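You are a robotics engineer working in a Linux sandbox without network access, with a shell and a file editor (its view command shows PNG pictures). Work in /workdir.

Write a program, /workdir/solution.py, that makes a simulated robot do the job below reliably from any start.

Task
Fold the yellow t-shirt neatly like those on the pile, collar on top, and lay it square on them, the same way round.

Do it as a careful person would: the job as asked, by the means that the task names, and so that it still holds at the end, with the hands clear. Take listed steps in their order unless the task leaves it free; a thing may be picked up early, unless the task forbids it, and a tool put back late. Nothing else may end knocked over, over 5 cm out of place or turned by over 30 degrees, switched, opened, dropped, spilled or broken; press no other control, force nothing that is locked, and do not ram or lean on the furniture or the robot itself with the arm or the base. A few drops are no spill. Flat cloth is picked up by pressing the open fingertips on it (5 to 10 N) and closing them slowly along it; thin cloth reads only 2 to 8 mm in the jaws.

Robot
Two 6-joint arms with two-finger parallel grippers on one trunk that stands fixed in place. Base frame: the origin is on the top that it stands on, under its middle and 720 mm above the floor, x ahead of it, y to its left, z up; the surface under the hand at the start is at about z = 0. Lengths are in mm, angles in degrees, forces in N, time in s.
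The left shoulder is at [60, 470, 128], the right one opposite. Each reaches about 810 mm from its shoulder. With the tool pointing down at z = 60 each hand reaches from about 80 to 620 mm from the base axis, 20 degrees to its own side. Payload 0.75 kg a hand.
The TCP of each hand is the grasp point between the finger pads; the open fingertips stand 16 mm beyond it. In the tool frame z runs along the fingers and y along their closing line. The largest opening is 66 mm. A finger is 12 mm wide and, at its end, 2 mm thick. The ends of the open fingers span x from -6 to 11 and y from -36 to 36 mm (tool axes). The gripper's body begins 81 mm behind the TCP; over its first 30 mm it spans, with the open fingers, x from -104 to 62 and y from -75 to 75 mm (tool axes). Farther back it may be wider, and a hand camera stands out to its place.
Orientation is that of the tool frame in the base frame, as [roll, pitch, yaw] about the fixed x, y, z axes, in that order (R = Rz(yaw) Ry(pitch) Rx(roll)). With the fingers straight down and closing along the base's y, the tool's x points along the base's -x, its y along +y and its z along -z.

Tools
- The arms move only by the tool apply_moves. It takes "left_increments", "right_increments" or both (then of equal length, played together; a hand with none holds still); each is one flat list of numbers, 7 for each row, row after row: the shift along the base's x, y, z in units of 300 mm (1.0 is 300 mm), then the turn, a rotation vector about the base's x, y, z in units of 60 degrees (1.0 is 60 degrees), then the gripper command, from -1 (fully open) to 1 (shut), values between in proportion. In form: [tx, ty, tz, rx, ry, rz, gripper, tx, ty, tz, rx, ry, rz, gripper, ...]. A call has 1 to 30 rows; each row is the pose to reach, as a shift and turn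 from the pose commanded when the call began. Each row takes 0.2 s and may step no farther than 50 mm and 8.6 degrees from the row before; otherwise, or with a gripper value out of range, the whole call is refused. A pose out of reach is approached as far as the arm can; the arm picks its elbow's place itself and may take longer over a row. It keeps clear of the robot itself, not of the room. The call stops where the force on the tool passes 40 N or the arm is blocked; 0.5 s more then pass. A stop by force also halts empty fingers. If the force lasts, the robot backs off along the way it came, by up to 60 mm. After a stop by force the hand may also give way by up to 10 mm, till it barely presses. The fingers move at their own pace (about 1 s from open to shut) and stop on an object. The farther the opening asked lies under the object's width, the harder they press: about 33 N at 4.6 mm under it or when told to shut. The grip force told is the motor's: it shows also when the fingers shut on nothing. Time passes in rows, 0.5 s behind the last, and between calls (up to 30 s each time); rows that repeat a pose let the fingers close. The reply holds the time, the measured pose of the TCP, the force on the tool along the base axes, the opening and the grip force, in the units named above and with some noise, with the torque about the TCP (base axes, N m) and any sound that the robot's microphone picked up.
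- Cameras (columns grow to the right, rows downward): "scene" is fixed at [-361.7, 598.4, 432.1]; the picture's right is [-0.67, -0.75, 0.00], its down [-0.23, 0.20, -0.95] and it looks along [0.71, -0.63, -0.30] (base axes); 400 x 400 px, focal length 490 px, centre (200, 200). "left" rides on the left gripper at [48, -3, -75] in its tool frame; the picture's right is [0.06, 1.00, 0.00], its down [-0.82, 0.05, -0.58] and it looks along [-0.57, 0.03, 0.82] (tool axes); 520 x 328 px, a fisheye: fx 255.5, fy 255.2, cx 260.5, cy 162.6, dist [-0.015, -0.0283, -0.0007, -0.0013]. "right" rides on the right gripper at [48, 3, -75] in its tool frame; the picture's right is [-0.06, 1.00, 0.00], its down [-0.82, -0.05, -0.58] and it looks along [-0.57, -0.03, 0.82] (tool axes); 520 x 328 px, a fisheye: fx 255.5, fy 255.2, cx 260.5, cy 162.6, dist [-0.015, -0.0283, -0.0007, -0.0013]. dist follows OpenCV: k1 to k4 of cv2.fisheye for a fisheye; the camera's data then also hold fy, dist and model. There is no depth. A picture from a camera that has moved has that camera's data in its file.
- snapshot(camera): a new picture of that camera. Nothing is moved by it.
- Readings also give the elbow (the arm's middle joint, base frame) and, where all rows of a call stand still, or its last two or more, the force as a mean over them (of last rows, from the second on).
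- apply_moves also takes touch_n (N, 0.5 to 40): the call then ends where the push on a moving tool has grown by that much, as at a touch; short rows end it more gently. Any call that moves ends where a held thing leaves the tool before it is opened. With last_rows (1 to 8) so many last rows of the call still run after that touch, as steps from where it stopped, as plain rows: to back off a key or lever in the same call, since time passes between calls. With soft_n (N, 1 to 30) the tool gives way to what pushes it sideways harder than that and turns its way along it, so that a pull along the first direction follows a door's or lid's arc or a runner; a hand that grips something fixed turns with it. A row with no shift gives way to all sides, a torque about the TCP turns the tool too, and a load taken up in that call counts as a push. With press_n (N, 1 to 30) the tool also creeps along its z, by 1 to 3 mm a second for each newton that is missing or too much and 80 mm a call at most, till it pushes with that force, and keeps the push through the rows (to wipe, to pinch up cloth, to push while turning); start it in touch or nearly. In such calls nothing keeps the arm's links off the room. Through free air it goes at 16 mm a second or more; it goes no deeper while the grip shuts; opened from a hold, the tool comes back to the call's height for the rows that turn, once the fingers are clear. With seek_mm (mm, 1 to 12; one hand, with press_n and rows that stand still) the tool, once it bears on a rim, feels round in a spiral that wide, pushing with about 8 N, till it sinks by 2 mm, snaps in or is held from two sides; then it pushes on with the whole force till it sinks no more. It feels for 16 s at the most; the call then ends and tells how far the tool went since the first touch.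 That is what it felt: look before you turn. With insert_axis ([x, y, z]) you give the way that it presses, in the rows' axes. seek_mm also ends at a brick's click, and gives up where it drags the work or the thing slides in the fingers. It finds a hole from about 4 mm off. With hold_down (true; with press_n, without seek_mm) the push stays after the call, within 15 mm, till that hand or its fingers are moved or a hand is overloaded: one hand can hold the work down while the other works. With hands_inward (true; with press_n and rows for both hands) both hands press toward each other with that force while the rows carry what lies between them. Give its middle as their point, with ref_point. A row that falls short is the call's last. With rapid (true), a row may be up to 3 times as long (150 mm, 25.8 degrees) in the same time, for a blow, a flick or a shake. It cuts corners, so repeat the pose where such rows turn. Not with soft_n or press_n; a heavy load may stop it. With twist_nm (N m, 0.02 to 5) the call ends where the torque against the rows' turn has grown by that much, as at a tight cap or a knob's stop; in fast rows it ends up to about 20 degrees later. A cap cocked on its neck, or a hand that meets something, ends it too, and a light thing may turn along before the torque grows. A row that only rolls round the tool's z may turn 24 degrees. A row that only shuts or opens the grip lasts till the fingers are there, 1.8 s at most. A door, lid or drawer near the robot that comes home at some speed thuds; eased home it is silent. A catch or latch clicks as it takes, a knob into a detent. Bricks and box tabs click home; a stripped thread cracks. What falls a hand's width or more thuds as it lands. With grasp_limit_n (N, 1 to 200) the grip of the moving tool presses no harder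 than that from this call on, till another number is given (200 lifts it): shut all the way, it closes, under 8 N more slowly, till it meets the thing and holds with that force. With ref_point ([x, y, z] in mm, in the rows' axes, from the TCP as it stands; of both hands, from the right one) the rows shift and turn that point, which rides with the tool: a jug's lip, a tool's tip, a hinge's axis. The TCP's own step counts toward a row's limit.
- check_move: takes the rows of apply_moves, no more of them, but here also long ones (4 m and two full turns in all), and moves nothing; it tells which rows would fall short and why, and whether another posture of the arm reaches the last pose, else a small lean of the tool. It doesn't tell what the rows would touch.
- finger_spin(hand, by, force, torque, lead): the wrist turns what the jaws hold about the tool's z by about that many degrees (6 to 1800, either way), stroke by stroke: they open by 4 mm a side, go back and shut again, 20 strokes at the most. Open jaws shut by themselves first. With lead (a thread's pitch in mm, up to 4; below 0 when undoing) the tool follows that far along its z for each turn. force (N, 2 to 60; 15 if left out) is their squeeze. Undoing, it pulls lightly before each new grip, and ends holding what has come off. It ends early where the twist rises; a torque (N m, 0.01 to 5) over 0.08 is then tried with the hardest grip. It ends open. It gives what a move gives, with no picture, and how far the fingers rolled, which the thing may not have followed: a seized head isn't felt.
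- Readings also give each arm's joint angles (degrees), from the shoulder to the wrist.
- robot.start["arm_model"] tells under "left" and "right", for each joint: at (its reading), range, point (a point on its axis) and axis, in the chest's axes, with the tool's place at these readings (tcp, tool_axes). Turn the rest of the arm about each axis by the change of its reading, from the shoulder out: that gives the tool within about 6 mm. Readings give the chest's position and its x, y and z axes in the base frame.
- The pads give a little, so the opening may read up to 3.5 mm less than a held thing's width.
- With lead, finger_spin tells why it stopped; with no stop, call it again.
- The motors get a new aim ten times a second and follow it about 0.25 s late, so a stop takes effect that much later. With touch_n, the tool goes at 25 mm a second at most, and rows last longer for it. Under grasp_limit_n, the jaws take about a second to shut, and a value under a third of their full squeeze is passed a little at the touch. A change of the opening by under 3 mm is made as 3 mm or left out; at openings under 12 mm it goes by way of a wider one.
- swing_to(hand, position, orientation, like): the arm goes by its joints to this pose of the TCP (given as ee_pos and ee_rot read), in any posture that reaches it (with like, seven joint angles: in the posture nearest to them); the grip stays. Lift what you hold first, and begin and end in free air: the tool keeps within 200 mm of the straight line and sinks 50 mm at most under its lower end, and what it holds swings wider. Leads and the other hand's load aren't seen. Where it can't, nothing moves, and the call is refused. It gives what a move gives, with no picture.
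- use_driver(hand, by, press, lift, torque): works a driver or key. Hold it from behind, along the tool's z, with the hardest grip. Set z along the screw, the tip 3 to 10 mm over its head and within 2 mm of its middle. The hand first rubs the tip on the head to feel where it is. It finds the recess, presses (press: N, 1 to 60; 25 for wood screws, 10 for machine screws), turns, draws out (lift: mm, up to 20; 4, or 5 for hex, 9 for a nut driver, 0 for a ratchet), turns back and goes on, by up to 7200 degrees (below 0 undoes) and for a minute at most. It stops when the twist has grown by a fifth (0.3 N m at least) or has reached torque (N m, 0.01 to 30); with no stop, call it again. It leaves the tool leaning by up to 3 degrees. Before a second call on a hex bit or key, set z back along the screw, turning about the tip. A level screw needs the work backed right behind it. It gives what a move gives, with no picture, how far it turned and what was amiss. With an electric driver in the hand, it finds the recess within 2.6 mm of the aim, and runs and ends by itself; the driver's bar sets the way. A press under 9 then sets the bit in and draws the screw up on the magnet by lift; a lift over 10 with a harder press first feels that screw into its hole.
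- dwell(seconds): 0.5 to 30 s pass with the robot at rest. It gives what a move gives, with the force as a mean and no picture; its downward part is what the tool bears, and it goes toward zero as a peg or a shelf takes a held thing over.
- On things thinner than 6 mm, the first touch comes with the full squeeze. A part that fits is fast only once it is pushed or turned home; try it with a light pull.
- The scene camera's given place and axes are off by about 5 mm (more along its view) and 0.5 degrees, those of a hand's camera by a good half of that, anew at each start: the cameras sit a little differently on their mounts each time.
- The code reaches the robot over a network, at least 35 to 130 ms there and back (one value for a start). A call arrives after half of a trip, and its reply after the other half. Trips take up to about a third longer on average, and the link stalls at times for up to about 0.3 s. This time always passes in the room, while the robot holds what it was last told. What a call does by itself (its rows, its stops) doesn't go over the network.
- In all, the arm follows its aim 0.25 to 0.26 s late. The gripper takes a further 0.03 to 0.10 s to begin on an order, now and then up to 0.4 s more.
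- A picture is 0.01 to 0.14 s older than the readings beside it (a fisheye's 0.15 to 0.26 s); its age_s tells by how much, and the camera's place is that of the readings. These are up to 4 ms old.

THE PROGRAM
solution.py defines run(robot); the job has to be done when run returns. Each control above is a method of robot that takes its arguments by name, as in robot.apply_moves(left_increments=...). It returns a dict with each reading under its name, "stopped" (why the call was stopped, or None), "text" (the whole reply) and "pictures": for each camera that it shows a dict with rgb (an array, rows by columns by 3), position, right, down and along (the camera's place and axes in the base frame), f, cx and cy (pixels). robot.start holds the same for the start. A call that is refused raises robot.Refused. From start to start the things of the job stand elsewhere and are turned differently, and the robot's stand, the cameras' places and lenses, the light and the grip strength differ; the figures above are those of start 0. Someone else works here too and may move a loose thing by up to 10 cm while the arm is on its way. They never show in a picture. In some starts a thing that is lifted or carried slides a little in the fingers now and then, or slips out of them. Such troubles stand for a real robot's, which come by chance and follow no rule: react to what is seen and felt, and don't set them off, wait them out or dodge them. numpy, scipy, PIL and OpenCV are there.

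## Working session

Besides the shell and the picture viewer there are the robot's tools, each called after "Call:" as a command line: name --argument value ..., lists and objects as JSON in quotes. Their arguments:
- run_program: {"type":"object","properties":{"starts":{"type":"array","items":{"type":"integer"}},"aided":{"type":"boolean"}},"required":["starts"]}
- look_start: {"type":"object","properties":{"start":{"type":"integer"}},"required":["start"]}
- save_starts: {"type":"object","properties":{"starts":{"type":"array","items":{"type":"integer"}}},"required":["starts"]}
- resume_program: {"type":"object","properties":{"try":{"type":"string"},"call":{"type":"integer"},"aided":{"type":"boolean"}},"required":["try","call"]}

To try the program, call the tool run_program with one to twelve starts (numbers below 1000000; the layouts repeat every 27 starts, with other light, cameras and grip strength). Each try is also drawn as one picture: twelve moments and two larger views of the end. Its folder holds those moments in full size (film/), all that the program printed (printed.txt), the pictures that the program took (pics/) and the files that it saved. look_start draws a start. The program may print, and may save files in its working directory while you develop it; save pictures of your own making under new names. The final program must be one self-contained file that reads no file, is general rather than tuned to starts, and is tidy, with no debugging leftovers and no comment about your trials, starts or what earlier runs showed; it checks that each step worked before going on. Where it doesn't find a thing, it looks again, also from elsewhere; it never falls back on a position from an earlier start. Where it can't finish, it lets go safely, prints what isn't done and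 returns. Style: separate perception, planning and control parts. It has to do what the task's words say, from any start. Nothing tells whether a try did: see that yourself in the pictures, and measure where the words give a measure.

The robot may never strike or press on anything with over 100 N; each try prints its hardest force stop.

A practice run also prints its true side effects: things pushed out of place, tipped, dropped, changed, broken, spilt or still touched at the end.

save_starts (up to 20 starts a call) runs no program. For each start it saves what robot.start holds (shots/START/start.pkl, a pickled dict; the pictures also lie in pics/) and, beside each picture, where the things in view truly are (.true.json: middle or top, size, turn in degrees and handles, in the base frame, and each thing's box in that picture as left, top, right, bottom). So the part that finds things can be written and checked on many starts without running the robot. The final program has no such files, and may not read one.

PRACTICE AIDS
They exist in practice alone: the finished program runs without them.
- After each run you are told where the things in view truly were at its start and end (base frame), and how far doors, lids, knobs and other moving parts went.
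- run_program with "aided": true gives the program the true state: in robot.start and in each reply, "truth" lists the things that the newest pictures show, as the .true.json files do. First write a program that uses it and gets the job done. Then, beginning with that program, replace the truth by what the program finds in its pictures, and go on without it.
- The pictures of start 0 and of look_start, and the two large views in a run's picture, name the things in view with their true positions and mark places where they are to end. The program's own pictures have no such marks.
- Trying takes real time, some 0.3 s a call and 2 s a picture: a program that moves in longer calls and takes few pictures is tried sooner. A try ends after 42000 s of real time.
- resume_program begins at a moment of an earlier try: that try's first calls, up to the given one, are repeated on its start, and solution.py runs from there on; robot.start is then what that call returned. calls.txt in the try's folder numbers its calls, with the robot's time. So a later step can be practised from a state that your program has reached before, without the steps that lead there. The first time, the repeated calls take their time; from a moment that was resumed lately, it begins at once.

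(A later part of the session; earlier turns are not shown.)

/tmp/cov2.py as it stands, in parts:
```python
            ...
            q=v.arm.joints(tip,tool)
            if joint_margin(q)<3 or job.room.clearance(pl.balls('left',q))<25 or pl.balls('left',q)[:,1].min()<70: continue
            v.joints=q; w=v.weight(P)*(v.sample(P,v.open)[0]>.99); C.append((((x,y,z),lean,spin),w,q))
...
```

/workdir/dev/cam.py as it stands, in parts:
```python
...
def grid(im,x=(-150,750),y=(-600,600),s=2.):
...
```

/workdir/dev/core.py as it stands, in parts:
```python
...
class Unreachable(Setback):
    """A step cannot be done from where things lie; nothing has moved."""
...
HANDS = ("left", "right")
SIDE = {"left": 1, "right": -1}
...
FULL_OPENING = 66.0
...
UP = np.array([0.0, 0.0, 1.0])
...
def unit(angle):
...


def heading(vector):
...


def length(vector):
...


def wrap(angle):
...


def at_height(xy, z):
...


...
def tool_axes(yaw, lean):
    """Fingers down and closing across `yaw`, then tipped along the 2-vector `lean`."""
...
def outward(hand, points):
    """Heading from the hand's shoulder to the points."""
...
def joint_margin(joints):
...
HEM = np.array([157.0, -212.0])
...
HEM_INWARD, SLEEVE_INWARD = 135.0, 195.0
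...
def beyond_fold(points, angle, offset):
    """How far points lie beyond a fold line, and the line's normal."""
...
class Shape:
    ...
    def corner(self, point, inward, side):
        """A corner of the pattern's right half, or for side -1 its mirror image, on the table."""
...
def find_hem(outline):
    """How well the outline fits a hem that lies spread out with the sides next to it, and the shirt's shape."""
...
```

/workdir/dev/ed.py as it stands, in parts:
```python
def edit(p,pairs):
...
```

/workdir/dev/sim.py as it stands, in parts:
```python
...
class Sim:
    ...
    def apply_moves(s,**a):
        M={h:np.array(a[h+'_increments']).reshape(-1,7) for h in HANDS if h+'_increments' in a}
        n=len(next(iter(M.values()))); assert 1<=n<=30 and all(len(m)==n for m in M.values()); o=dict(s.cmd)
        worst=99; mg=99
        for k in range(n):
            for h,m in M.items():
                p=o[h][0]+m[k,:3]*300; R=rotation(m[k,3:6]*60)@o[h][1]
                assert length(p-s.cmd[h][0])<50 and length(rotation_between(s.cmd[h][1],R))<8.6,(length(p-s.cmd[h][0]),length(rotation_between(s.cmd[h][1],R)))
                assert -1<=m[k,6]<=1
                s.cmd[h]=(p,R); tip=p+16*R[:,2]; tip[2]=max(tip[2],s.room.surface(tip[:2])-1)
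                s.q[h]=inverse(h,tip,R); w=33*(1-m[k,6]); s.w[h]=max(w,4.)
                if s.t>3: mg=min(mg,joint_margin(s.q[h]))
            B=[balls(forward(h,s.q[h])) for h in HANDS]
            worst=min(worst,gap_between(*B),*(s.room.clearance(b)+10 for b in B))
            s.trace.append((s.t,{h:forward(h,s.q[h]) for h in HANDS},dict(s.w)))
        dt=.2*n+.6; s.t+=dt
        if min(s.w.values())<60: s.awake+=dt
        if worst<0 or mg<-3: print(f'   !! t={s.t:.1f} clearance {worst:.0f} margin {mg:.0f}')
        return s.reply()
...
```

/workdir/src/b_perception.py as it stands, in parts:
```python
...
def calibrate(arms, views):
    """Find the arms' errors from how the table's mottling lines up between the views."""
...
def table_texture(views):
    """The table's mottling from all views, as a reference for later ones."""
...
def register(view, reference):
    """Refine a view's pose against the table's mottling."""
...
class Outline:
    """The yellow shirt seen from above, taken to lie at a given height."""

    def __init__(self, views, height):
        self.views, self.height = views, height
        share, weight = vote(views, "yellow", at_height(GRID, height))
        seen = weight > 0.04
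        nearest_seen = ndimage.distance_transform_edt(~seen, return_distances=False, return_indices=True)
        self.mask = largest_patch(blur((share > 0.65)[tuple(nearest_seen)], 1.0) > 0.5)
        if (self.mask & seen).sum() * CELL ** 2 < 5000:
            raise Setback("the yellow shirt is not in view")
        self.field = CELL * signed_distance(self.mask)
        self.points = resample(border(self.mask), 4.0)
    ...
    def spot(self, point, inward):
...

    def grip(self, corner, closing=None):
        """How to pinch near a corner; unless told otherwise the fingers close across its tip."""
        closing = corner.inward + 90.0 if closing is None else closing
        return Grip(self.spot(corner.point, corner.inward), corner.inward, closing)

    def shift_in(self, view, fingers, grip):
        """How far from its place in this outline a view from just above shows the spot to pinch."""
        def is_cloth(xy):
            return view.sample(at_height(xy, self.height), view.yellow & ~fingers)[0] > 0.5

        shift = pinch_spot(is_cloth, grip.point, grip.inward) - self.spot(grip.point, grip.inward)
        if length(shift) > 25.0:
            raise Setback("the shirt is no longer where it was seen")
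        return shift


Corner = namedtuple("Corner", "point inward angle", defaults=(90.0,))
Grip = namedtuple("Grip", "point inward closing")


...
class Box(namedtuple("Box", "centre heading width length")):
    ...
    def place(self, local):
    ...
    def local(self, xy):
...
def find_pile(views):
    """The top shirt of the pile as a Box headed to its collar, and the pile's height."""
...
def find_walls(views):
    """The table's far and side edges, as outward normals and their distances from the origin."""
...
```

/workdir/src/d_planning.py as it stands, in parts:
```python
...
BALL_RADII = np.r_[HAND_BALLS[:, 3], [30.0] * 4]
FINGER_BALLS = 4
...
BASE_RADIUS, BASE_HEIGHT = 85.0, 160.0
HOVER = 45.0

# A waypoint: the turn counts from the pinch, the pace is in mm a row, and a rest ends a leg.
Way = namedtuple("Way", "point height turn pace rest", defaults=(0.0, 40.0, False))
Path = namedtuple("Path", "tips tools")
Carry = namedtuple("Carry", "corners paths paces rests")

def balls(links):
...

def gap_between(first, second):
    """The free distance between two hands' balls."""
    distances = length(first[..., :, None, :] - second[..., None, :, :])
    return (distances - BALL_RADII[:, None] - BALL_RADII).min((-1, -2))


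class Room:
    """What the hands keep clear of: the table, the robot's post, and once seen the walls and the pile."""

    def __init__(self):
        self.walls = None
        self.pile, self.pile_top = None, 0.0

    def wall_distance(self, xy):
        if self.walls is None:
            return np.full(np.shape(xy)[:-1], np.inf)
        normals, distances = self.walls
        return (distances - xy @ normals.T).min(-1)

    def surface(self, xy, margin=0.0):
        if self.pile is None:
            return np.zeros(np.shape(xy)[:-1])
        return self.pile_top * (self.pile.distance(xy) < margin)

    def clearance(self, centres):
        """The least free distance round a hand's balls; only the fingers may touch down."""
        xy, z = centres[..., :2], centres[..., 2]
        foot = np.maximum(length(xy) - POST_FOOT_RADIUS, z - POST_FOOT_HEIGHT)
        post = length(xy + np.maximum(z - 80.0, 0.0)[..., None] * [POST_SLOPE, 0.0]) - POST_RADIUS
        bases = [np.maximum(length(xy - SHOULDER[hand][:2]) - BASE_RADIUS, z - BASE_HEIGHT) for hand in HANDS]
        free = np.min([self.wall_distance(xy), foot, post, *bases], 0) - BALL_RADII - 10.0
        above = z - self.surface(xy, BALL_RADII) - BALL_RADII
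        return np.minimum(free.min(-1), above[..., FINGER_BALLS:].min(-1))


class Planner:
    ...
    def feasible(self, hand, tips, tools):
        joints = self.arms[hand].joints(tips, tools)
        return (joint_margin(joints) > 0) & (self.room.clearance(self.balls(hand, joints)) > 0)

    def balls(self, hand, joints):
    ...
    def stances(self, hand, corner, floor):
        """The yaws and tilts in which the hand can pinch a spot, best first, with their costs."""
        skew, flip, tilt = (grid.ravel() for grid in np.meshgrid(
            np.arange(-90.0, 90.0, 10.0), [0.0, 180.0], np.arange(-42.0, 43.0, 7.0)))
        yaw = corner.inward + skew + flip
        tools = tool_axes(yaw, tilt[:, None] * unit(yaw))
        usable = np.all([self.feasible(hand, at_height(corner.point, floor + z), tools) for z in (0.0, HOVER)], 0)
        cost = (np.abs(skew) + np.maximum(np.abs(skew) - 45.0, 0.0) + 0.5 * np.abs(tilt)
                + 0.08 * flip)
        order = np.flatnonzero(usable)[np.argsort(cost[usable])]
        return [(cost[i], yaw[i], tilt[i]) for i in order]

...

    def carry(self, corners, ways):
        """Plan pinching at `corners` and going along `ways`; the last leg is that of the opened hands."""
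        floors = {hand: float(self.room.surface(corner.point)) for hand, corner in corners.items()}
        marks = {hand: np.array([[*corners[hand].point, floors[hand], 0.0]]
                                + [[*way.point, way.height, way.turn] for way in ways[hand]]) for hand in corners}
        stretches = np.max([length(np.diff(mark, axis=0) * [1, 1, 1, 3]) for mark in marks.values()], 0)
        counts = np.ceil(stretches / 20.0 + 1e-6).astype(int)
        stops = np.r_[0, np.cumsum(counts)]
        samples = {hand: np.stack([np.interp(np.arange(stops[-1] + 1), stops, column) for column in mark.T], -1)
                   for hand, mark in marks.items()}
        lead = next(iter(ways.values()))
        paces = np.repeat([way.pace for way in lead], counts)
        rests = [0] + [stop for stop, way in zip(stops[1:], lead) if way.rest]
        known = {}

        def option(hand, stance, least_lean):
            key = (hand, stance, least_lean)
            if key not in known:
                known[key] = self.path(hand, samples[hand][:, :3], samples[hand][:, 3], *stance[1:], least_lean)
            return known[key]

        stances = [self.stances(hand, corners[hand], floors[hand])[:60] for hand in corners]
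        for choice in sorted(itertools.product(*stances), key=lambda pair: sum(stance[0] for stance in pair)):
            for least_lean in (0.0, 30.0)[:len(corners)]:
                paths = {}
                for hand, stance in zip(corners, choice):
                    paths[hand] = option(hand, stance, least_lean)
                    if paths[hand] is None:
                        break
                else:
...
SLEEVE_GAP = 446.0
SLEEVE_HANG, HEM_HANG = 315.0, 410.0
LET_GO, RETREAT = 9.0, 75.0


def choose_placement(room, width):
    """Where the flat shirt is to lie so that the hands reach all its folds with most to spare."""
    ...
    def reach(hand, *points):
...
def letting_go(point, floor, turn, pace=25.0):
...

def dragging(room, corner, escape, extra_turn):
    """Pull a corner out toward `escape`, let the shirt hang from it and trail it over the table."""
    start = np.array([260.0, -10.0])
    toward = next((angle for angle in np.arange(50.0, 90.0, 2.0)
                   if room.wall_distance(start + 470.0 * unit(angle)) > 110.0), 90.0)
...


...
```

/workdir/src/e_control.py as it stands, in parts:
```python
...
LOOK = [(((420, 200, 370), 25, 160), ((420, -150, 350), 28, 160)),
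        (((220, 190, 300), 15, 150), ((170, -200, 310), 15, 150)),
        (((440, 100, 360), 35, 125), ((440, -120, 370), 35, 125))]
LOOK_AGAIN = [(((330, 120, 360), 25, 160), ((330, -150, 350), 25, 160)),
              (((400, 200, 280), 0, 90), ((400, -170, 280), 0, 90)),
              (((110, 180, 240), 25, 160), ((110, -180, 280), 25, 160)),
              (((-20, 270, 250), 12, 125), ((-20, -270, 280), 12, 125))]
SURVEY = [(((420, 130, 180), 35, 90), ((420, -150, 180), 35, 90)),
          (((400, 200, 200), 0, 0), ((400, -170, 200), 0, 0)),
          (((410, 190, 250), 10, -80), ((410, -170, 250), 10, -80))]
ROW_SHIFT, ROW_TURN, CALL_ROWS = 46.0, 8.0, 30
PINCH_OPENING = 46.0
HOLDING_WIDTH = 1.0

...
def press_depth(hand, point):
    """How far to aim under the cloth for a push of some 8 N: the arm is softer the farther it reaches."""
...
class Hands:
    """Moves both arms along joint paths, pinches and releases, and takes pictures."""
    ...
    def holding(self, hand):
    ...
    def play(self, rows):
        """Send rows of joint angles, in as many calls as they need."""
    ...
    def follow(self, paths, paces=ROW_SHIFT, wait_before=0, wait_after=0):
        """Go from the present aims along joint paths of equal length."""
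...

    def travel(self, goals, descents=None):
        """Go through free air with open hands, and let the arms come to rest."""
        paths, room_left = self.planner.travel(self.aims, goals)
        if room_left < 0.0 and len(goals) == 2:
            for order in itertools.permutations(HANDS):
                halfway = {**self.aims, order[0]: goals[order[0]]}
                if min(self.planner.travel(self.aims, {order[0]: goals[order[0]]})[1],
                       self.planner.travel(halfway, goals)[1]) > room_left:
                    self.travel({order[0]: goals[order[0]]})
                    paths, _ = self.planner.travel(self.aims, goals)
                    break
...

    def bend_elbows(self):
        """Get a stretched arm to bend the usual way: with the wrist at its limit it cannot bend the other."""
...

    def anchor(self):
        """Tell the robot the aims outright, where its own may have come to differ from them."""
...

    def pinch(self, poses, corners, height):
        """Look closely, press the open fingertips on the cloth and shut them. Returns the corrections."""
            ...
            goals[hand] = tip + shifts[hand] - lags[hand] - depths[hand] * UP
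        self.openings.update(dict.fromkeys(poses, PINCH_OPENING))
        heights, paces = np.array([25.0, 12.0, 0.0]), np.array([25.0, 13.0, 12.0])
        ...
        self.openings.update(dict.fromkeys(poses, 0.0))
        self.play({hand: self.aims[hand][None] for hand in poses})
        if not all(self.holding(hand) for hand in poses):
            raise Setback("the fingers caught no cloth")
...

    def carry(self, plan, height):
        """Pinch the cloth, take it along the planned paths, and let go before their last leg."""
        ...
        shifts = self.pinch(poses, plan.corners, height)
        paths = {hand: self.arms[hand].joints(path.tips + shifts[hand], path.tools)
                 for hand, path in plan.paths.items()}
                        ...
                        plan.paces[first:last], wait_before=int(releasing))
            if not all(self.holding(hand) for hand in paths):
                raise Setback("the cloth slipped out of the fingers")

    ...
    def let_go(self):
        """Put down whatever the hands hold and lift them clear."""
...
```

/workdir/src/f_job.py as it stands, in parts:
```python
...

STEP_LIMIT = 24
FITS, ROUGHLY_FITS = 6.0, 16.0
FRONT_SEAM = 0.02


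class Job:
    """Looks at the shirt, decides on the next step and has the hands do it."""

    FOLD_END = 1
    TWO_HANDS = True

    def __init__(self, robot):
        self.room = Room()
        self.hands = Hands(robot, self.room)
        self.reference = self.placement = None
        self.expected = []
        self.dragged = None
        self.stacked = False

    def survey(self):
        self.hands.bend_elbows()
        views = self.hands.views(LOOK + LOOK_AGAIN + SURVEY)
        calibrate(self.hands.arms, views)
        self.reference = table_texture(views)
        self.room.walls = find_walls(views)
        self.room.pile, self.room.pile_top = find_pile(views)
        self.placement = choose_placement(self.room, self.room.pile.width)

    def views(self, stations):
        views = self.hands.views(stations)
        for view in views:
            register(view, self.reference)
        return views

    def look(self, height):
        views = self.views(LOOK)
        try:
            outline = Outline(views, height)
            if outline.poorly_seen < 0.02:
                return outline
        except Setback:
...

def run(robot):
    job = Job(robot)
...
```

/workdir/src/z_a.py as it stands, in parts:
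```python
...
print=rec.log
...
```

View /workdir/pics/a.png

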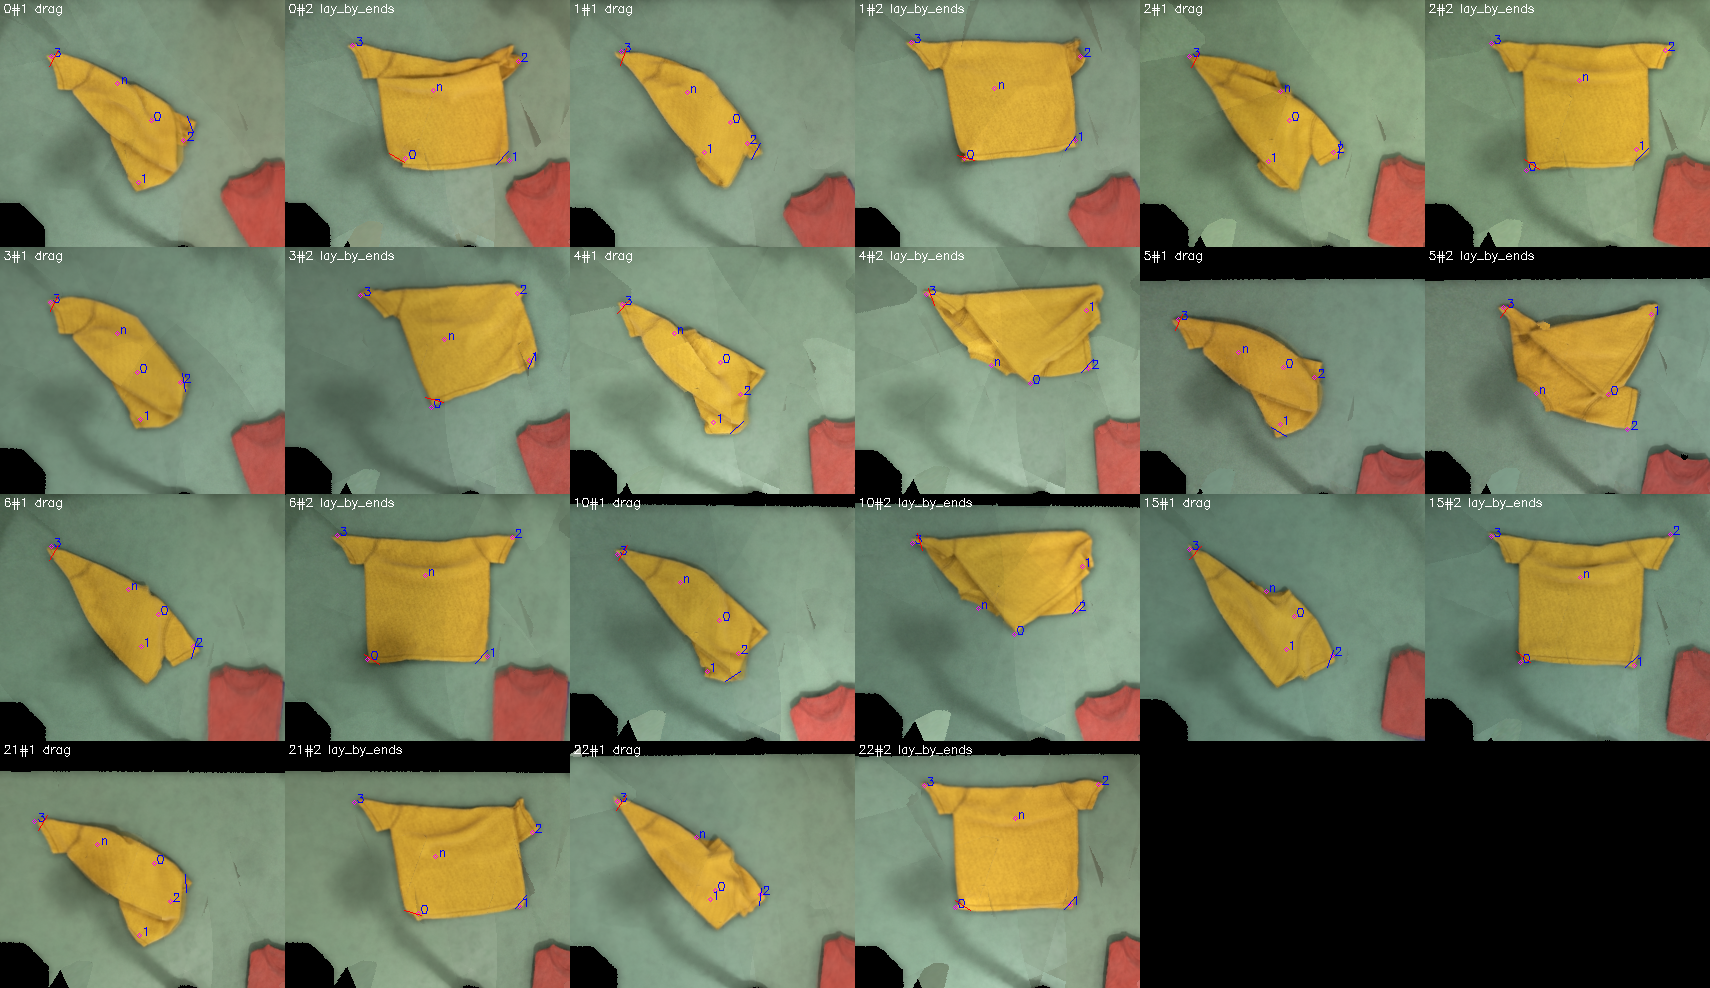

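View /workdir/pics/b.png

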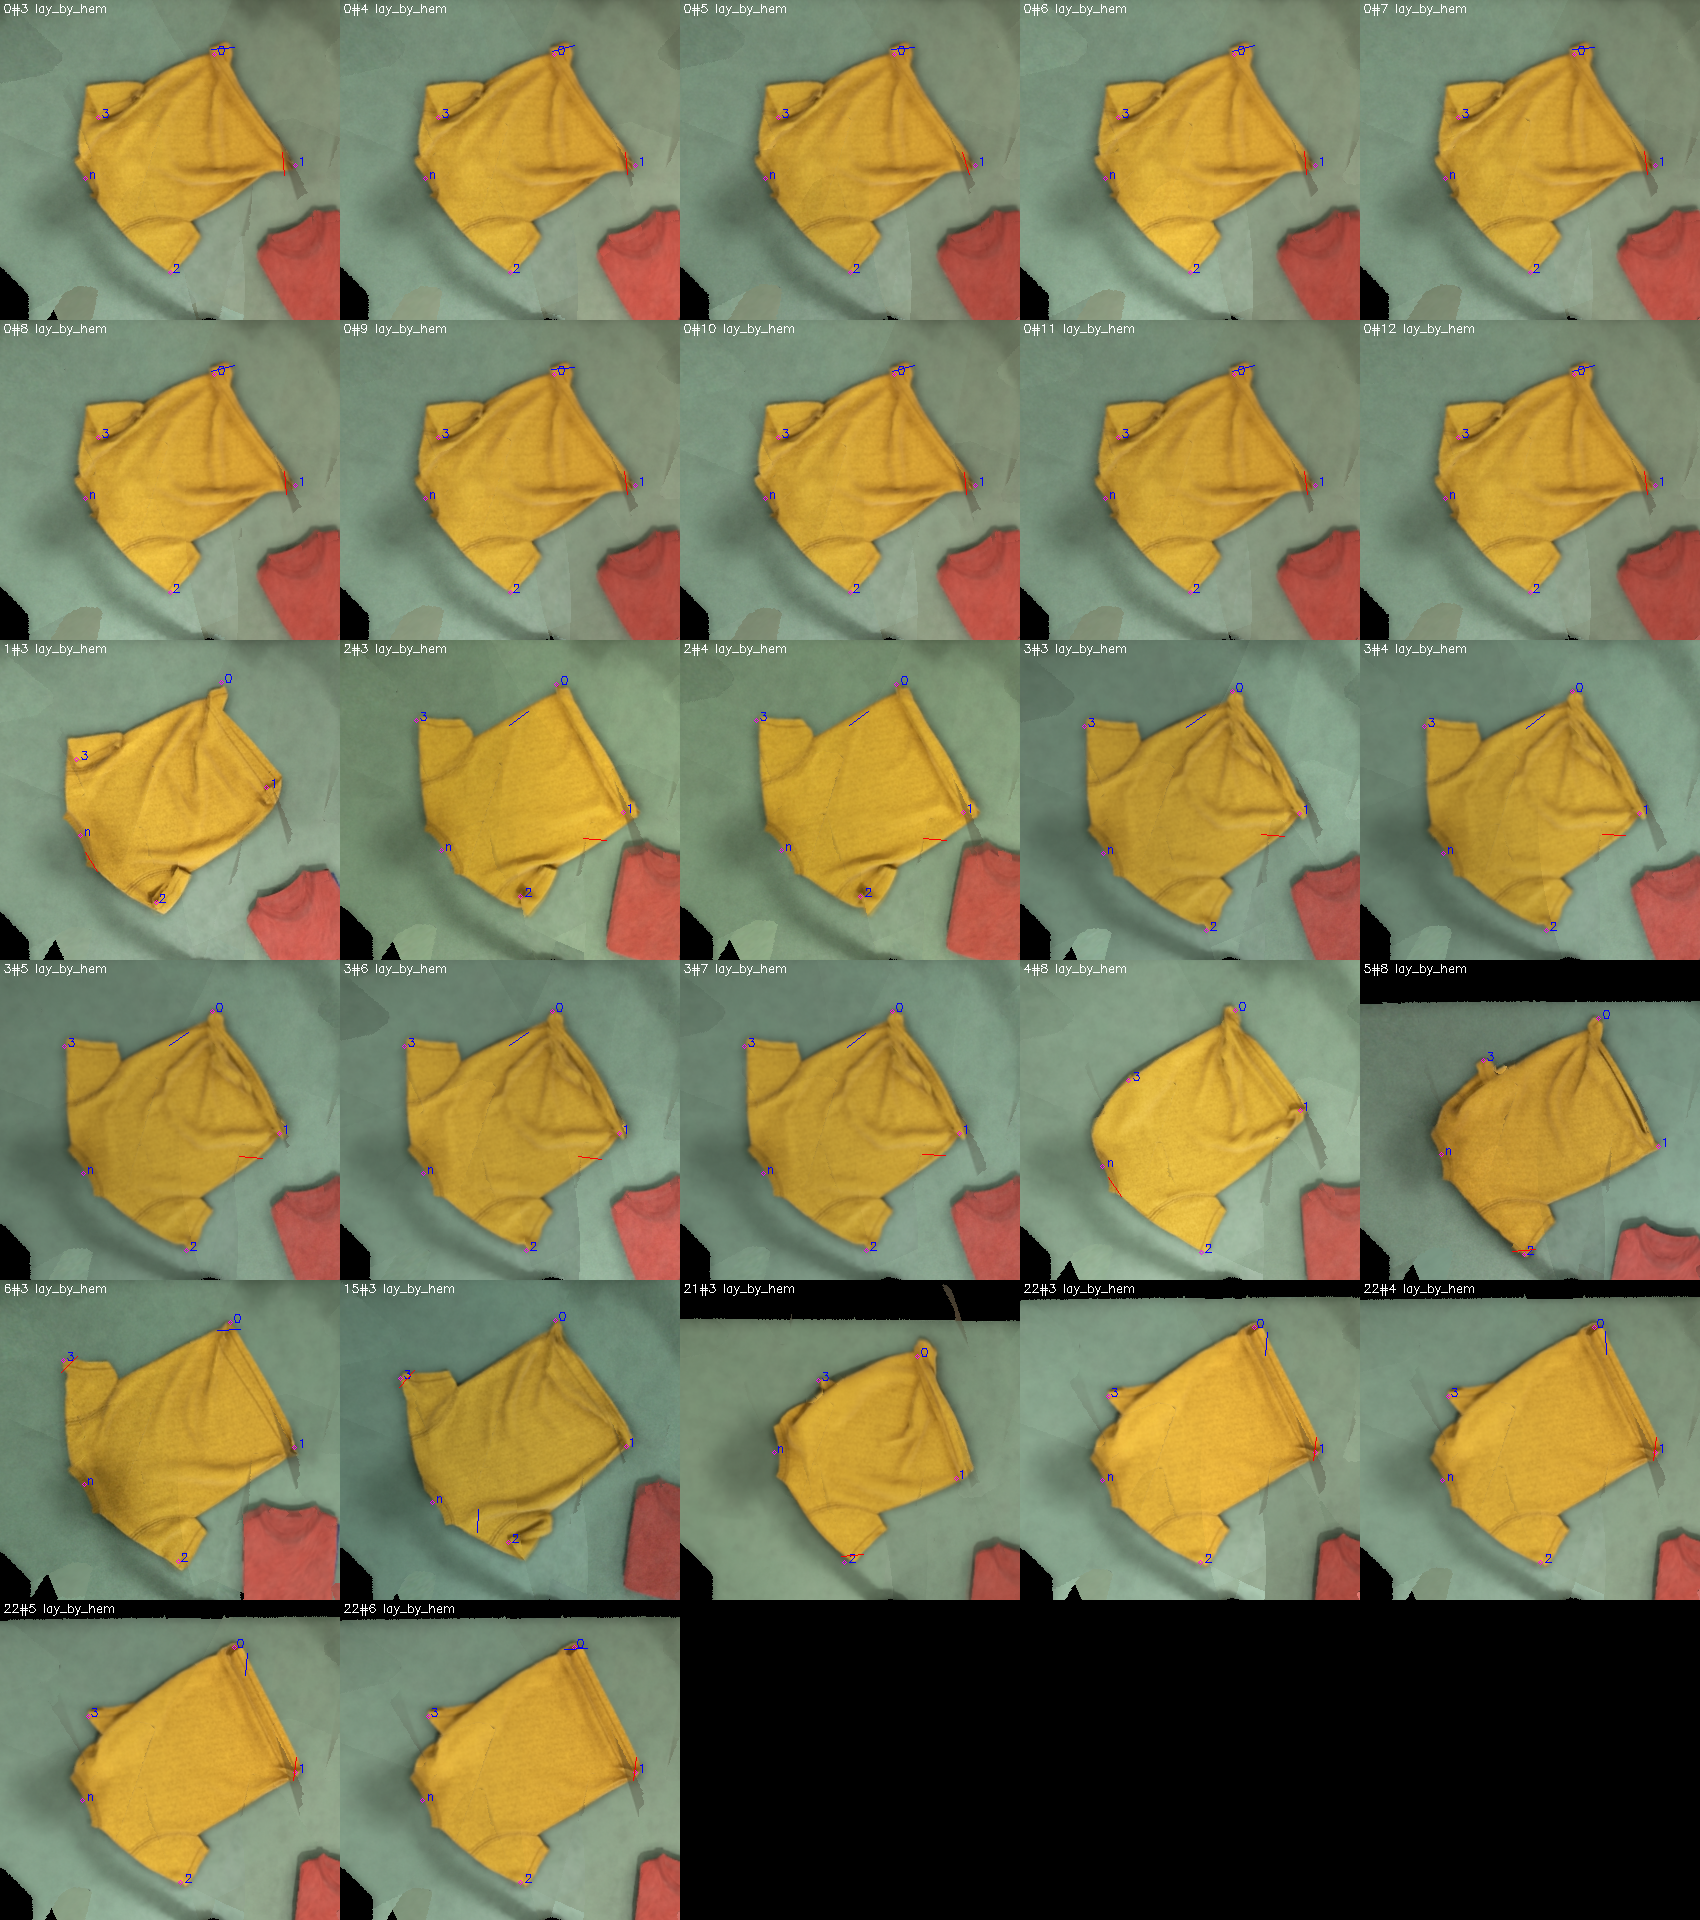

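```bash
cd /workdir/dev && cat > /tmp/e1.py <<'EOF'
from ed import edit
edit('b_perception.py',[
(('    def grip(self, corner, closing=None):','    def shift_in('),'''    def grip(self, corner):
        """A pinch that closes across the tip of a corner."""
        return Grip(self.spot(corner.point, corner.inward), corner.inward, corner.inward + 90.0)

    def edge_grip(self, corner, closing, thickness=0.0):
        """A pinch near a corner that sweeps the cloth's edge along `closing` against the inner finger."""
        return Grip(self.spot(corner.point, corner.inward), corner.inward, closing, Outline.SWEEP, thickness)

    def outermost(self, toward, among=slice(None)):
        """The corner that stands out farthest along a heading, among some of the outline's points."""
        points = self.points[among]
        return Corner(points[np.argmax(points @ unit(toward))], toward + 180.0)

'''),
('''    """The yellow shirt seen from above, taken to lie at a given height."""
''','''    """The yellow shirt seen from above, taken to lie at a given height."""

    SWEEP = 20.0
'''),
('''Grip = namedtuple("Grip", "point inward closing")
''','''

class Grip(namedtuple("Grip", "point inward closing sweep thickness", defaults=(0.0, 0.0))):
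    """A pinch at `point`; the fingers close along `closing` while the hand moves that way by `sweep`."""

    @property
    def held(self):
        return self.point + self.sweep * unit(self.closing)
'''),
])
edit('d_planning.py',[
('''HOVER = 45.0
''','''ELBOW_SPAN, HAND_GAP = 545.0, 35.0
HOVER = 45.0
'''),
('Carry = namedtuple("Carry", "corners paths paces rests")','Carry = namedtuple("Carry", "grips paths paces rests")'),
(('def gap_between(','class Room'),'''def gap_between(first, second):
    """The free distance between two arms' hands and forearms."""
    distances = length(balls(first)[..., :, None, :] - balls(second)[..., None, :, :])
    return (distances - BALL_RADII[:, None] - BALL_RADII).min((-1, -2))


def view_pose(hand, tip, lean, spin):
    toward = outward(hand, tip)
    return np.array(tip, float), tool_axes(toward + SIDE[hand] * spin, lean * unit(toward))


'''),
('''    def clearance(self, centres):
        """The least free distance round a hand's balls; only the fingers may touch down."""
''','''    def clearance(self, links):
        """The least free distance round an arm; only the fingers may touch down."""
        centres = balls(links)
'''),
('''        return np.minimum(free.min(-1), above[..., FINGER_BALLS:].min(-1))''',
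 '''        return np.min([free.min(-1), above[..., FINGER_BALLS:].min(-1), ELBOW_SPAN - np.abs(links.elbow[..., 1])], 0)'''),
(('        return (joint_margin(joints) > 0) & (self.room','        order = np.flatnonzero'),'''        return (joint_margin(joints) > 0) & (self.room.clearance(self.arms[hand].links(joints)) > 0)

    def stances(self, hand, grip, floor):
        """The yaws and tilts in which the hand can pinch, best first, with their costs."""
        skew, flip, tilt = (grid.ravel() for grid in np.meshgrid(
            np.arange(-90.0, 90.0, 10.0), [0.0, 180.0], np.arange(-42.0, 43.0, 7.0)))
        yaw = grip.closing - 90.0 + skew + flip
        tools = tool_axes(yaw, tilt[:, None] * unit(yaw))
        usable = np.all([self.feasible(hand, at_height(grip.point, floor + z), tools) for z in (0.0, HOVER)], 0)
        cost = (np.abs(skew) + np.maximum(np.abs(skew) - 45.0, 0.0) + 0.5 * np.abs(tilt)
                + 7.0 * (1.0 - unit(yaw - grip.inward)[:, 0]))
'''),
(('    def carry(self, corners, ways):','        stretches ='),'''    def carry(self, grips, ways):
        """Plan pinching as `grips` tell and going along `ways`; the last leg is that of the opened hands."""
        floors = {hand: float(self.room.surface(grip.point)) + grip.thickness for hand, grip in grips.items()}
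        marks = {hand: np.array([[*grips[hand].held, floors[hand], 0.0]]
                                + [[*way.point, way.height, way.turn] for way in ways[hand]]) for hand in grips}
'''),
(('        stances = [self.stances(hand, corners','# ----'),'''        stances = [self.stances(hand, grips[hand], floors[hand])[:60] for hand in grips]
        for choice in sorted(itertools.product(*stances), key=lambda pair: sum(stance[0] for stance in pair)):
            for least_lean in (0.0, 30.0)[:len(grips)]:
                paths = {}
                for hand, stance in zip(grips, choice):
                    paths[hand] = option(hand, stance, least_lean)
                    if paths[hand] is None:
                        break
                else:
                    if self.apart(paths):
                        return Carry(grips, paths, paces, rests)
        raise Unreachable("the hands cannot reach that far")

    def apart(self, paths):
        links = [self.arms[hand].links(self.arms[hand].joints(*path)) for hand, path in paths.items()]
        return len(links) < 2 or gap_between(*links).min() > HAND_GAP

    def parked(self, hand):
        return self.arms[hand].joints(*view_pose(hand, (340, 380 * SIDE[hand], 280), 15, 90))

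    def leg(self, starts, ends):
        """How crowded a straight joint move of both arms is, and its paths, with the hands' spins timed best."""
        share = np.linspace(0.0, 1.0, 31)[:, None]
        timings = [np.hstack([share] * 5 + [spin])
                   for spin in (share, np.minimum(2 * share, 1.0), np.maximum(2 * share - 1, 0.0))]
        options = [[starts[hand] + timing * (ends[hand] - starts[hand]) for timing in timings] for hand in HANDS]

        def crowding(pair):
            links = [self.arms[hand].links(joints) for hand, joints in zip(HANDS, pair)]
            spare = [gap_between(*links) - HAND_GAP, *(self.room.clearance(arm) for arm in links)]
            return (np.minimum(spare, 0.0) ** 2).sum()

        best = min(itertools.product(*options), key=crowding)
        return crowding(best), best

    def route(self, starts, ends):
        """Joint paths of both arms through free air: at once, one after the other, or with one parked between."""
        detours = [[]] + [[{**starts, hand: ends[hand]}] for hand in HANDS] \\
            + [[{**pose, hand: self.parked(hand)} for pose in (starts, ends)] for hand in HANDS]
        routes = []
        for stops in detours:
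            legs = [self.leg(*pair) for pair in zip([starts] + stops, stops + [ends])]
            routes.append((sum(crowding for crowding, _ in legs), [paths for _, paths in legs]))
            if routes[-1][0] < 50.0:
                break
        return dict(zip(HANDS, np.concatenate(min(routes, key=lambda route: route[0])[1], 1)))


'''),
(('def dragging(',None),'''def dragging(room, grip, escape, extra_turn):
    """Pull a corner out toward `escape`, let the shirt hang from it and trail it over the table."""
    start = np.array([260.0, -10.0])
    toward = next((angle for angle in np.arange(50.0, 90.0, 2.0)
                   if room.wall_distance(start + 470.0 * unit(angle)) > 110.0), 90.0)
    turn = wrap(toward + 180.0 - grip.inward) + extra_turn
    clear = grip.point + 80.0 * unit(escape)
    floor = float(room.surface(grip.point))
    return [Way(grip.point + 20.0 * unit(escape), floor + 35.0), Way(clear, floor + 100.0),
            Way(0.8 * clear + 0.2 * start, 300.0, 0.4 * turn, 45.0), Way(start, 520.0, turn, 45.0, True),
            Way(start + 60.0 * unit(toward), 450.0, turn, 35.0), Way(start + 430.0 * unit(toward), 60.0, turn, 45.0),
            *letting_go(start + 470.0 * unit(toward), 0.0, turn)]


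def far_pair(outline, held):
    """A corner that a hand has just let go, and the one that hung farthest from it."""
    corners = outline.corners()
    anchors = [min(corners, key=lambda corner: length(corner.point - point)) for point in held]
    pairs = [(anchor, corner) for anchor in anchors for corner in corners
             if length(corner.point - anchor.point) > 300.0 and length(corner.point - held).min() > 150.0]
    return max(pairs, key=lambda pair: length(pair[1].point - pair[0].point) + 0.6 * pair[1].point[0], default=None)


RISE = [(0.15, 0.55), (0.35, 0.9), (0.57, 1), (0.8, 1), (1, 1)]


def laying(room, starts, ends, toward, hang, drag, rise=RISE, clear=25.0, side=0.0):
    """Lift the cloth with both hands until it hangs free, and lay it down along `toward` to end at `ends`."""
    def span(grips):
        across = grips["left"].held - grips["right"].held
        return grips["right"].held + across / 2, 90.0 + wrap(heading(across) - 90.0), length(across)

    floor = float(max(room.surface(end.point, 30.0) for end in ends.values()))
    aside = side * unit(toward + 90.0)
    run_up = (hang + drag - 20.0) * unit(toward) - aside
    first, last = span(starts), span({hand: end._replace(point=end.point - run_up) for hand, end in ends.items()})
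    ways = {}
    for hand, start in starts.items():
        end, swing = ends[hand], last[1] - first[1]
        turn = swing + wrap(2 * (end.closing - start.closing - swing)) / 2

        def on_the_way(share, lift):
            middle, across, gap = (a + share * (b - a) for a, b in zip(first, last))
            return Way(middle + SIDE[hand] * gap / 2 * unit(across), floor + lift * (hang + clear), share * turn, 45.0,
                       share == 1.0)

        ways[hand] = [Way(start.held, float(room.surface(start.point)) + 40.0, 0.0, 30.0),
                      *(on_the_way(*stage) for stage in rise),
                      Way(end.point - run_up + 40.0 * unit(toward), floor + hang - 25.0, turn, 30.0),
                      Way(end.point - (drag + 25.0) * unit(toward), floor + 40.0, turn),
                      *letting_go(end.point, floor, turn)]
    return ways


class Fold:
    HEIGHT, COMB = 12.0, 0.0


def folding(grip, frame, fold, bulge):
    """A low arc that rolls the cloth over until its folded edge, a loop of radius `bulge`, lies on the fold line."""
    beyond, normal = beyond_fold(frame.local(grip.point), *fold)
    way = frame.place(-normal) - frame.centre
    slack = PINCH_OPENING - grip.sweep + 6.0 + 1.1 * bulge
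    start, end = grip.held, grip.point + (2 * beyond - slack) * way
    top = min(25.0 + bulge + 0.25 * length(end - start), 90.0)
    arc = [(0.06, 0.55), (0.25, 0.9), (0.5, 1.0), (0.75, 0.85), (0.93, 0.6)]
    low = Fold.HEIGHT + bulge - 11.0
    return [*(Way(start + share * (end - start), rise * top, 0.0, 32.0) for share, rise in arc),
            Way(end, low, 0.0, 20.0, True), Way(end + Fold.COMB * way, low + 3.0, 0.0, 20.0),
            Way(end + Fold.COMB * way, low + RETREAT, 0.0, 40.0, True)]


def sliding(room, grip, packet, height):
    """Tow a folded shirt by its folded edge to the pile's collar end, and over the pile until it covers it."""
    pile = room.pile
    turn = wrap(pile.heading - packet.heading)
    end = pile.place(packet.local(grip.held))
    before = pile.place([0.0, pile.length / 2 + 50.0])
    top = room.pile_top + height
    return [Way(grip.held, 40.0, 0.0, 25.0), Way((grip.held + before) / 2, top, 0.7 * turn, 35.0),
            Way(before, top + 10.0, turn, 35.0), Way(end + 30.0 * unit(pile.heading), top, turn, 35.0),
            *letting_go(end, room.pile_top + 5.0, turn, 20.0)]
'''),
('''LET_GO, RETREAT = 9.0, 75.0
''','''LET_GO, RETREAT = 9.0, 75.0
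PINCH_OPENING = 46.0
'''),
])
edit('e_control.py',[
('PINCH_OPENING = 46.0\n',''),
(('    def travel(self, goals','    def bend_elbows'),'''    def travel(self, goals, descents=None):
        """Go through free air with open hands and come to rest; a hand without a goal is parked."""
        goals = {hand: goals[hand] if hand in goals else self.planner.parked(hand) for hand in HANDS}
        ends = {**goals, **(descents or {})}
        self.openings = dict.fromkeys(HANDS, FULL_OPENING)
        self.follow({hand: np.vstack([joints, np.linspace(goals[hand], ends[hand], 5)])
                     for hand, joints in self.planner.route(self.aims, goals).items()}, wait_after=3)

'''),
(('    def pinch(self, poses','        self.openings.update(dict.fromkeys(poses, PINCH'),'''    def pinch(self, poses, grips, outline):
        """Look closely, press the open fingertips on the cloth and shut them. Returns the corrections."""
        hovers = {hand: self.arms[hand].joints(tip + HOVER * UP, tool) for hand, (tip, tool) in poses.items()}
        self.travel({hand: joints - [0, 8, 0, 0, 0, 0] for hand, joints in hovers.items()}, hovers)
        shifts, lags, goals, depths = {}, {}, {}, {}
        for hand, (tip, _) in poses.items():
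            shifts[hand] = at_height(outline.shift_in(self.view(hand), self.fingers[hand], grips[hand]), 0.0)
            lags[hand], depths[hand] = self.tip(hand) - (tip + HOVER * UP), press_depth(hand, tip)
            goals[hand] = tip + shifts[hand] - lags[hand] - depths[hand] * UP
'''),
('''        self.play({hand: self.aims[hand][None] for hand in poses})
''','''        shares = np.array([[0.35], [0.7], [1.0]])[-3 if any(grip.sweep for grip in grips.values()) else -1:]
        self.play({hand: self.arms[hand].joints(goals[hand] + shares * at_height(grip.held - grip.point, 0.0),
                                                poses[hand][1]) for hand, grip in grips.items()})
        if len(shares) > 1:
            self.play({hand: self.aims[hand][None] for hand in poses})
'''),
(('    def carry(self, plan, height):','        paths = {hand: self.arms[hand].joints(path.tips'),'''    def carry(self, plan, outline):
        """Pinch the cloth, take it along the planned paths, and let go before their last leg."""
        poses = {hand: (at_height(plan.grips[hand].point, path.tips[0, 2]), path.tools[0])
                 for hand, path in plan.paths.items()}
        shifts = self.pinch(poses, plan.grips, outline)
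'''),
('''            if not all(self.holding(hand) for hand in paths):
''','''            if not releasing and not all(self.holding(hand) for hand in paths):
'''),
])
edit('f_job.py',[(('STEP_LIMIT','def run('),'''STEP_LIMIT = 24
HEM_FITS = 7.0
FRONT_SEAM = 0.02
SIDE_BULGE, HALF_BULGE, TAPER = 11.0, 18.0, 2.0


class Job:
    """Looks at the shirt, decides on the next step and has the hands do it."""

    FLIP = {}

    def __init__(self, robot):
        self.room = Room()
        self.hands = Hands(robot, self.room)
        self.reference = self.placement = None
        self.held = []
        self.drags = self.lays = 0

    def survey(self):
        self.hands.bend_elbows()
        views = self.hands.views(LOOK + LOOK_AGAIN + SURVEY)
        calibrate(self.hands.arms, views)
        self.reference = table_texture(views)
        self.room.walls = find_walls(views)
        self.room.pile, self.room.pile_top = find_pile(views)
        self.placement = choose_placement(self.room, self.room.pile.width)

    def views(self, stations):
        views = self.hands.views(stations)
        for view in views:
            register(view, self.reference)
        return views

    def look(self, height):
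        views = self.views(LOOK)
        try:
            outline = Outline(views, height)
            if outline.poorly_seen < 0.02:
                return outline
        except Setback:
            pass
        return Outline(views + self.views(LOOK_AGAIN), height)

    def attempt(self, outline, options):
        """Carry out the first of the options, pairs of grips and ways, that the hands can reach."""
        for grips, ways in options:
            try:
                plan = self.hands.planner.carry(grips, ways)
            except Unreachable:
                continue
            self.hands.carry(plan, outline)
            return [way[-1].point for way in ways.values()]
        raise Unreachable("the hands cannot reach the shirt as it lies")

    def drag(self, outline):
        """Hang the shirt from one corner and trail it out on the table."""
        def awkwardness(corner):
            return corner.angle + 0.8 * abs(wrap(outward("left", outline.centre) - corner.inward))

        grips = [outline.grip(corner) for corner in sorted(outline.corners(), key=awkwardness)]
        self.drags, self.lays = self.drags + 1, 0
        self.held = self.attempt(outline, (
            ({"left": grip}, {"left": dragging(self.room, grip, grip.inward + 180.0 + swerve, more)})
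            for grip in grips for swerve in (0.0, -45.0, 45.0, -90.0, 90.0) for more in (0.0, 360.0, -360.0)))

    def lay_by_ends(self, outline, corners):
        """Hold the shirt by two corners, and lay it out away from the robot."""
        starts = dict(zip(HANDS, sorted(map(outline.grip, corners), key=lambda grip: -grip.point[1])))
        gap = min(length(starts["left"].point - starts["right"].point) + 10.0, SLEEVE_GAP)
        pile_side = max(self.room.pile.place([side * self.room.pile.width / 2, self.room.pile.length / 2])[1]
                        for side in (1, -1))
        middle = np.array([min(self.room.wall_distance(np.array([300.0, 0.0])) + 225.0, 590.0),
                           np.clip(pile_side + 185.0, 70.0, 130.0)])
        ends = {hand: Grip(middle + [0.0, SIDE[hand] * gap / 2], -105.0 * SIDE[hand], -15.0 * SIDE[hand])
                for hand in HANDS}
        self.lays += 1
        self.held = self.attempt(outline, ((starts, laying(self.room, starts, ends, 0.0, SLEEVE_HANG, drag))
                                           for drag in (90.0, 40.0, 0.0)))

    def lay_by_hem(self, outline, shape):
        """Hold the shirt by its hem corners, and lay it in its place the other side up."""
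        grips = [outline.edge_grip(shape.corner(HEM, HEM_INWARD, side), shape.frame.heading) for side in (1, -1)]
        frame, gap = self.placement.frame, length(grips[0].point - grips[1].point) + 2.0
        ends = [Grip(frame.place([side * gap / 2, HEM[1] + 25.0]), frame.heading, frame.heading) for side in (-1, 1)]
        order = sorted([0, 1], key=lambda i: -grips[i].point[1])
        starts, ends = ({hand: pair[i] for hand, i in zip(HANDS, order)} for pair in (grips, ends))
        self.attempt(outline, ((starts, laying(self.room, starts, ends, frame.heading + 180.0, HEM_HANG - 10.0, drag,
                                               **flip))
                               for flip in (self.FLIP, {}) for drag in (70.0, 45.0, 20.0, -10.0)))

    def spread(self, outline):
        """Take the next step toward a shirt that lies flat; True if it should now do so."""
        held, self.held = self.held, []
        misfit, shape = find_hem(outline)
        pair = far_pair(outline, held) if self.lays < 2 else None
        try:
            if misfit < HEM_FITS:
                self.lay_by_hem(outline, shape)
                return True
            if pair:
                return self.lay_by_ends(outline, pair)
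        except Unreachable:
            pass
        self.drag(outline)

    def side_grips(self, outline, shape, side):
        """Pinches at the sleeve and, from the hem upward, along that side."""
        frame = shape.frame
        along = frame.local(outline.points)[:, 1]
        closing = frame.heading + 90.0 * side
        sleeve = outline.edge_grip(outline.outermost(closing + 180.0, along > 60.0), closing)
        hem = [outline.edge_grip(shape.corner(HEM, HEM_INWARD, side), closing)]
        hem += [outline.edge_grip(outline.outermost(closing + 180.0, np.abs(along - HEM[1] - up) < 6.0), closing)
                for up in (35.0, 55.0, 75.0)]
        return sleeve, hem

    def fold_side(self, outline, shape, fold, hands):
        side = round(unit(fold[0])[0])
        sleeve, hems = self.side_grips(outline, shape, side)
        options = [{hand: grip for hand, grip in zip(hands, (sleeve, hem)) if hand} for hem in hems]
        self.attempt(outline, ((grips, {hand: folding(grip, shape.frame, fold, SIDE_BULGE)
                                        for hand, grip in grips.items()}) for grips in options))

    def fold_half(self, outline, strip):
        """Fold the collar's half over the hem's."""
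        fold = (90.0, strip.length / 2 - self.room.pile.length - 3.0 - 1.1 * HALF_BULGE)
        grips = {hand: outline.edge_grip(outline.outermost(strip.heading - 45.0 * SIDE[hand]), strip.heading + 180.0,
                                         1.0) for hand in HANDS}
        self.attempt(outline, [(grips, {hand: folding(grip, strip, fold, HALF_BULGE) for hand, grip in grips.items()})])

    def stack(self, outline, packet, height):
        edge = Corner(packet.place([0.0, -packet.length / 2]), packet.heading)
        grip = outline.edge_grip(edge, packet.heading, 4.0)
        self.attempt(outline, [({"right": grip}, {"right": sliding(self.room, grip, packet, height)})])

    def recover(self):
        for _ in range(3):
            try:
                return self.hands.let_go()
            except (Setback, self.hands.robot.Refused) as trouble:
                print("Setback:", trouble)


''')])
EOF
PYTHONPATH=. python3 /tmp/e1.py && python3 build.py && sed -i 's/B=\[balls(forward(h,s.q\[h\])) for h in HANDS\]/B=[forward(h,s.q[h]) for h in HANDS]/; s/worst=min(worst,gap_between(\*B),/worst=min(worst,gap_between(*B)-26,/' sim.py && sed -i "s/job.room.clearance(pl.balls('left',q))<25 or pl.balls('left',q)\[:,1\].min()<70/job.room.clearance(v.arm.links(q))<10 or balls(v.arm.links(q))[:,1].min()<60/" /tmp/cov2.py && time python3 /tmp/cov2.py 2>&1 | tail -30
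```

```text
   !! t=19.8 clearance -10 margin 12
   !! t=23.0 clearance -31 margin 16
   !! t=26.8 clearance -16 margin 29
4036
[(((-60, 260, 220), 0, 125), np.float64(0.79)), (((-60, 220, 220), 0, 125), np.float64(0.8)), (((-60, 260, 280), 0, 125), np.float64(0.81)), (((20, 220, 220), 0, -120), np.float64(0.82))] [-119.7  -22.2  110.7    0.    91.4 -125. ]
[0.0, 0.24, 0.78, 1.4]
[(((60, 140, 220), 25, 160), np.float64(0.51)), (((100, 140, 220), 25, 160), np.float64(0.51)), (((20, 140, 220), 25, 160), np.float64(0.52)), (((60, 140, 220), 12, 160), np.float64(0.52))] [ -90.   -22.7  115.     0.    62.5 -160. ]
[0.0, 1.04, 1.32, 2.08]
[(((20, 140, 220), 25, -160), np.float64(0.39)), (((60, 140, 220), 25, -160), np.float64(0.39)), (((60, 180, 220), 12, 125), np.float64(0.39)), (((100, 180, 220), 12, 125), np.float64(0.39))] [-96.9 -22.2 114.7   0.   62.4 160. ]
[0.55, 1.2, 1.62, 2.71]
real	0m15.783s
user	0m16.559s
sys	0m0.510s
```

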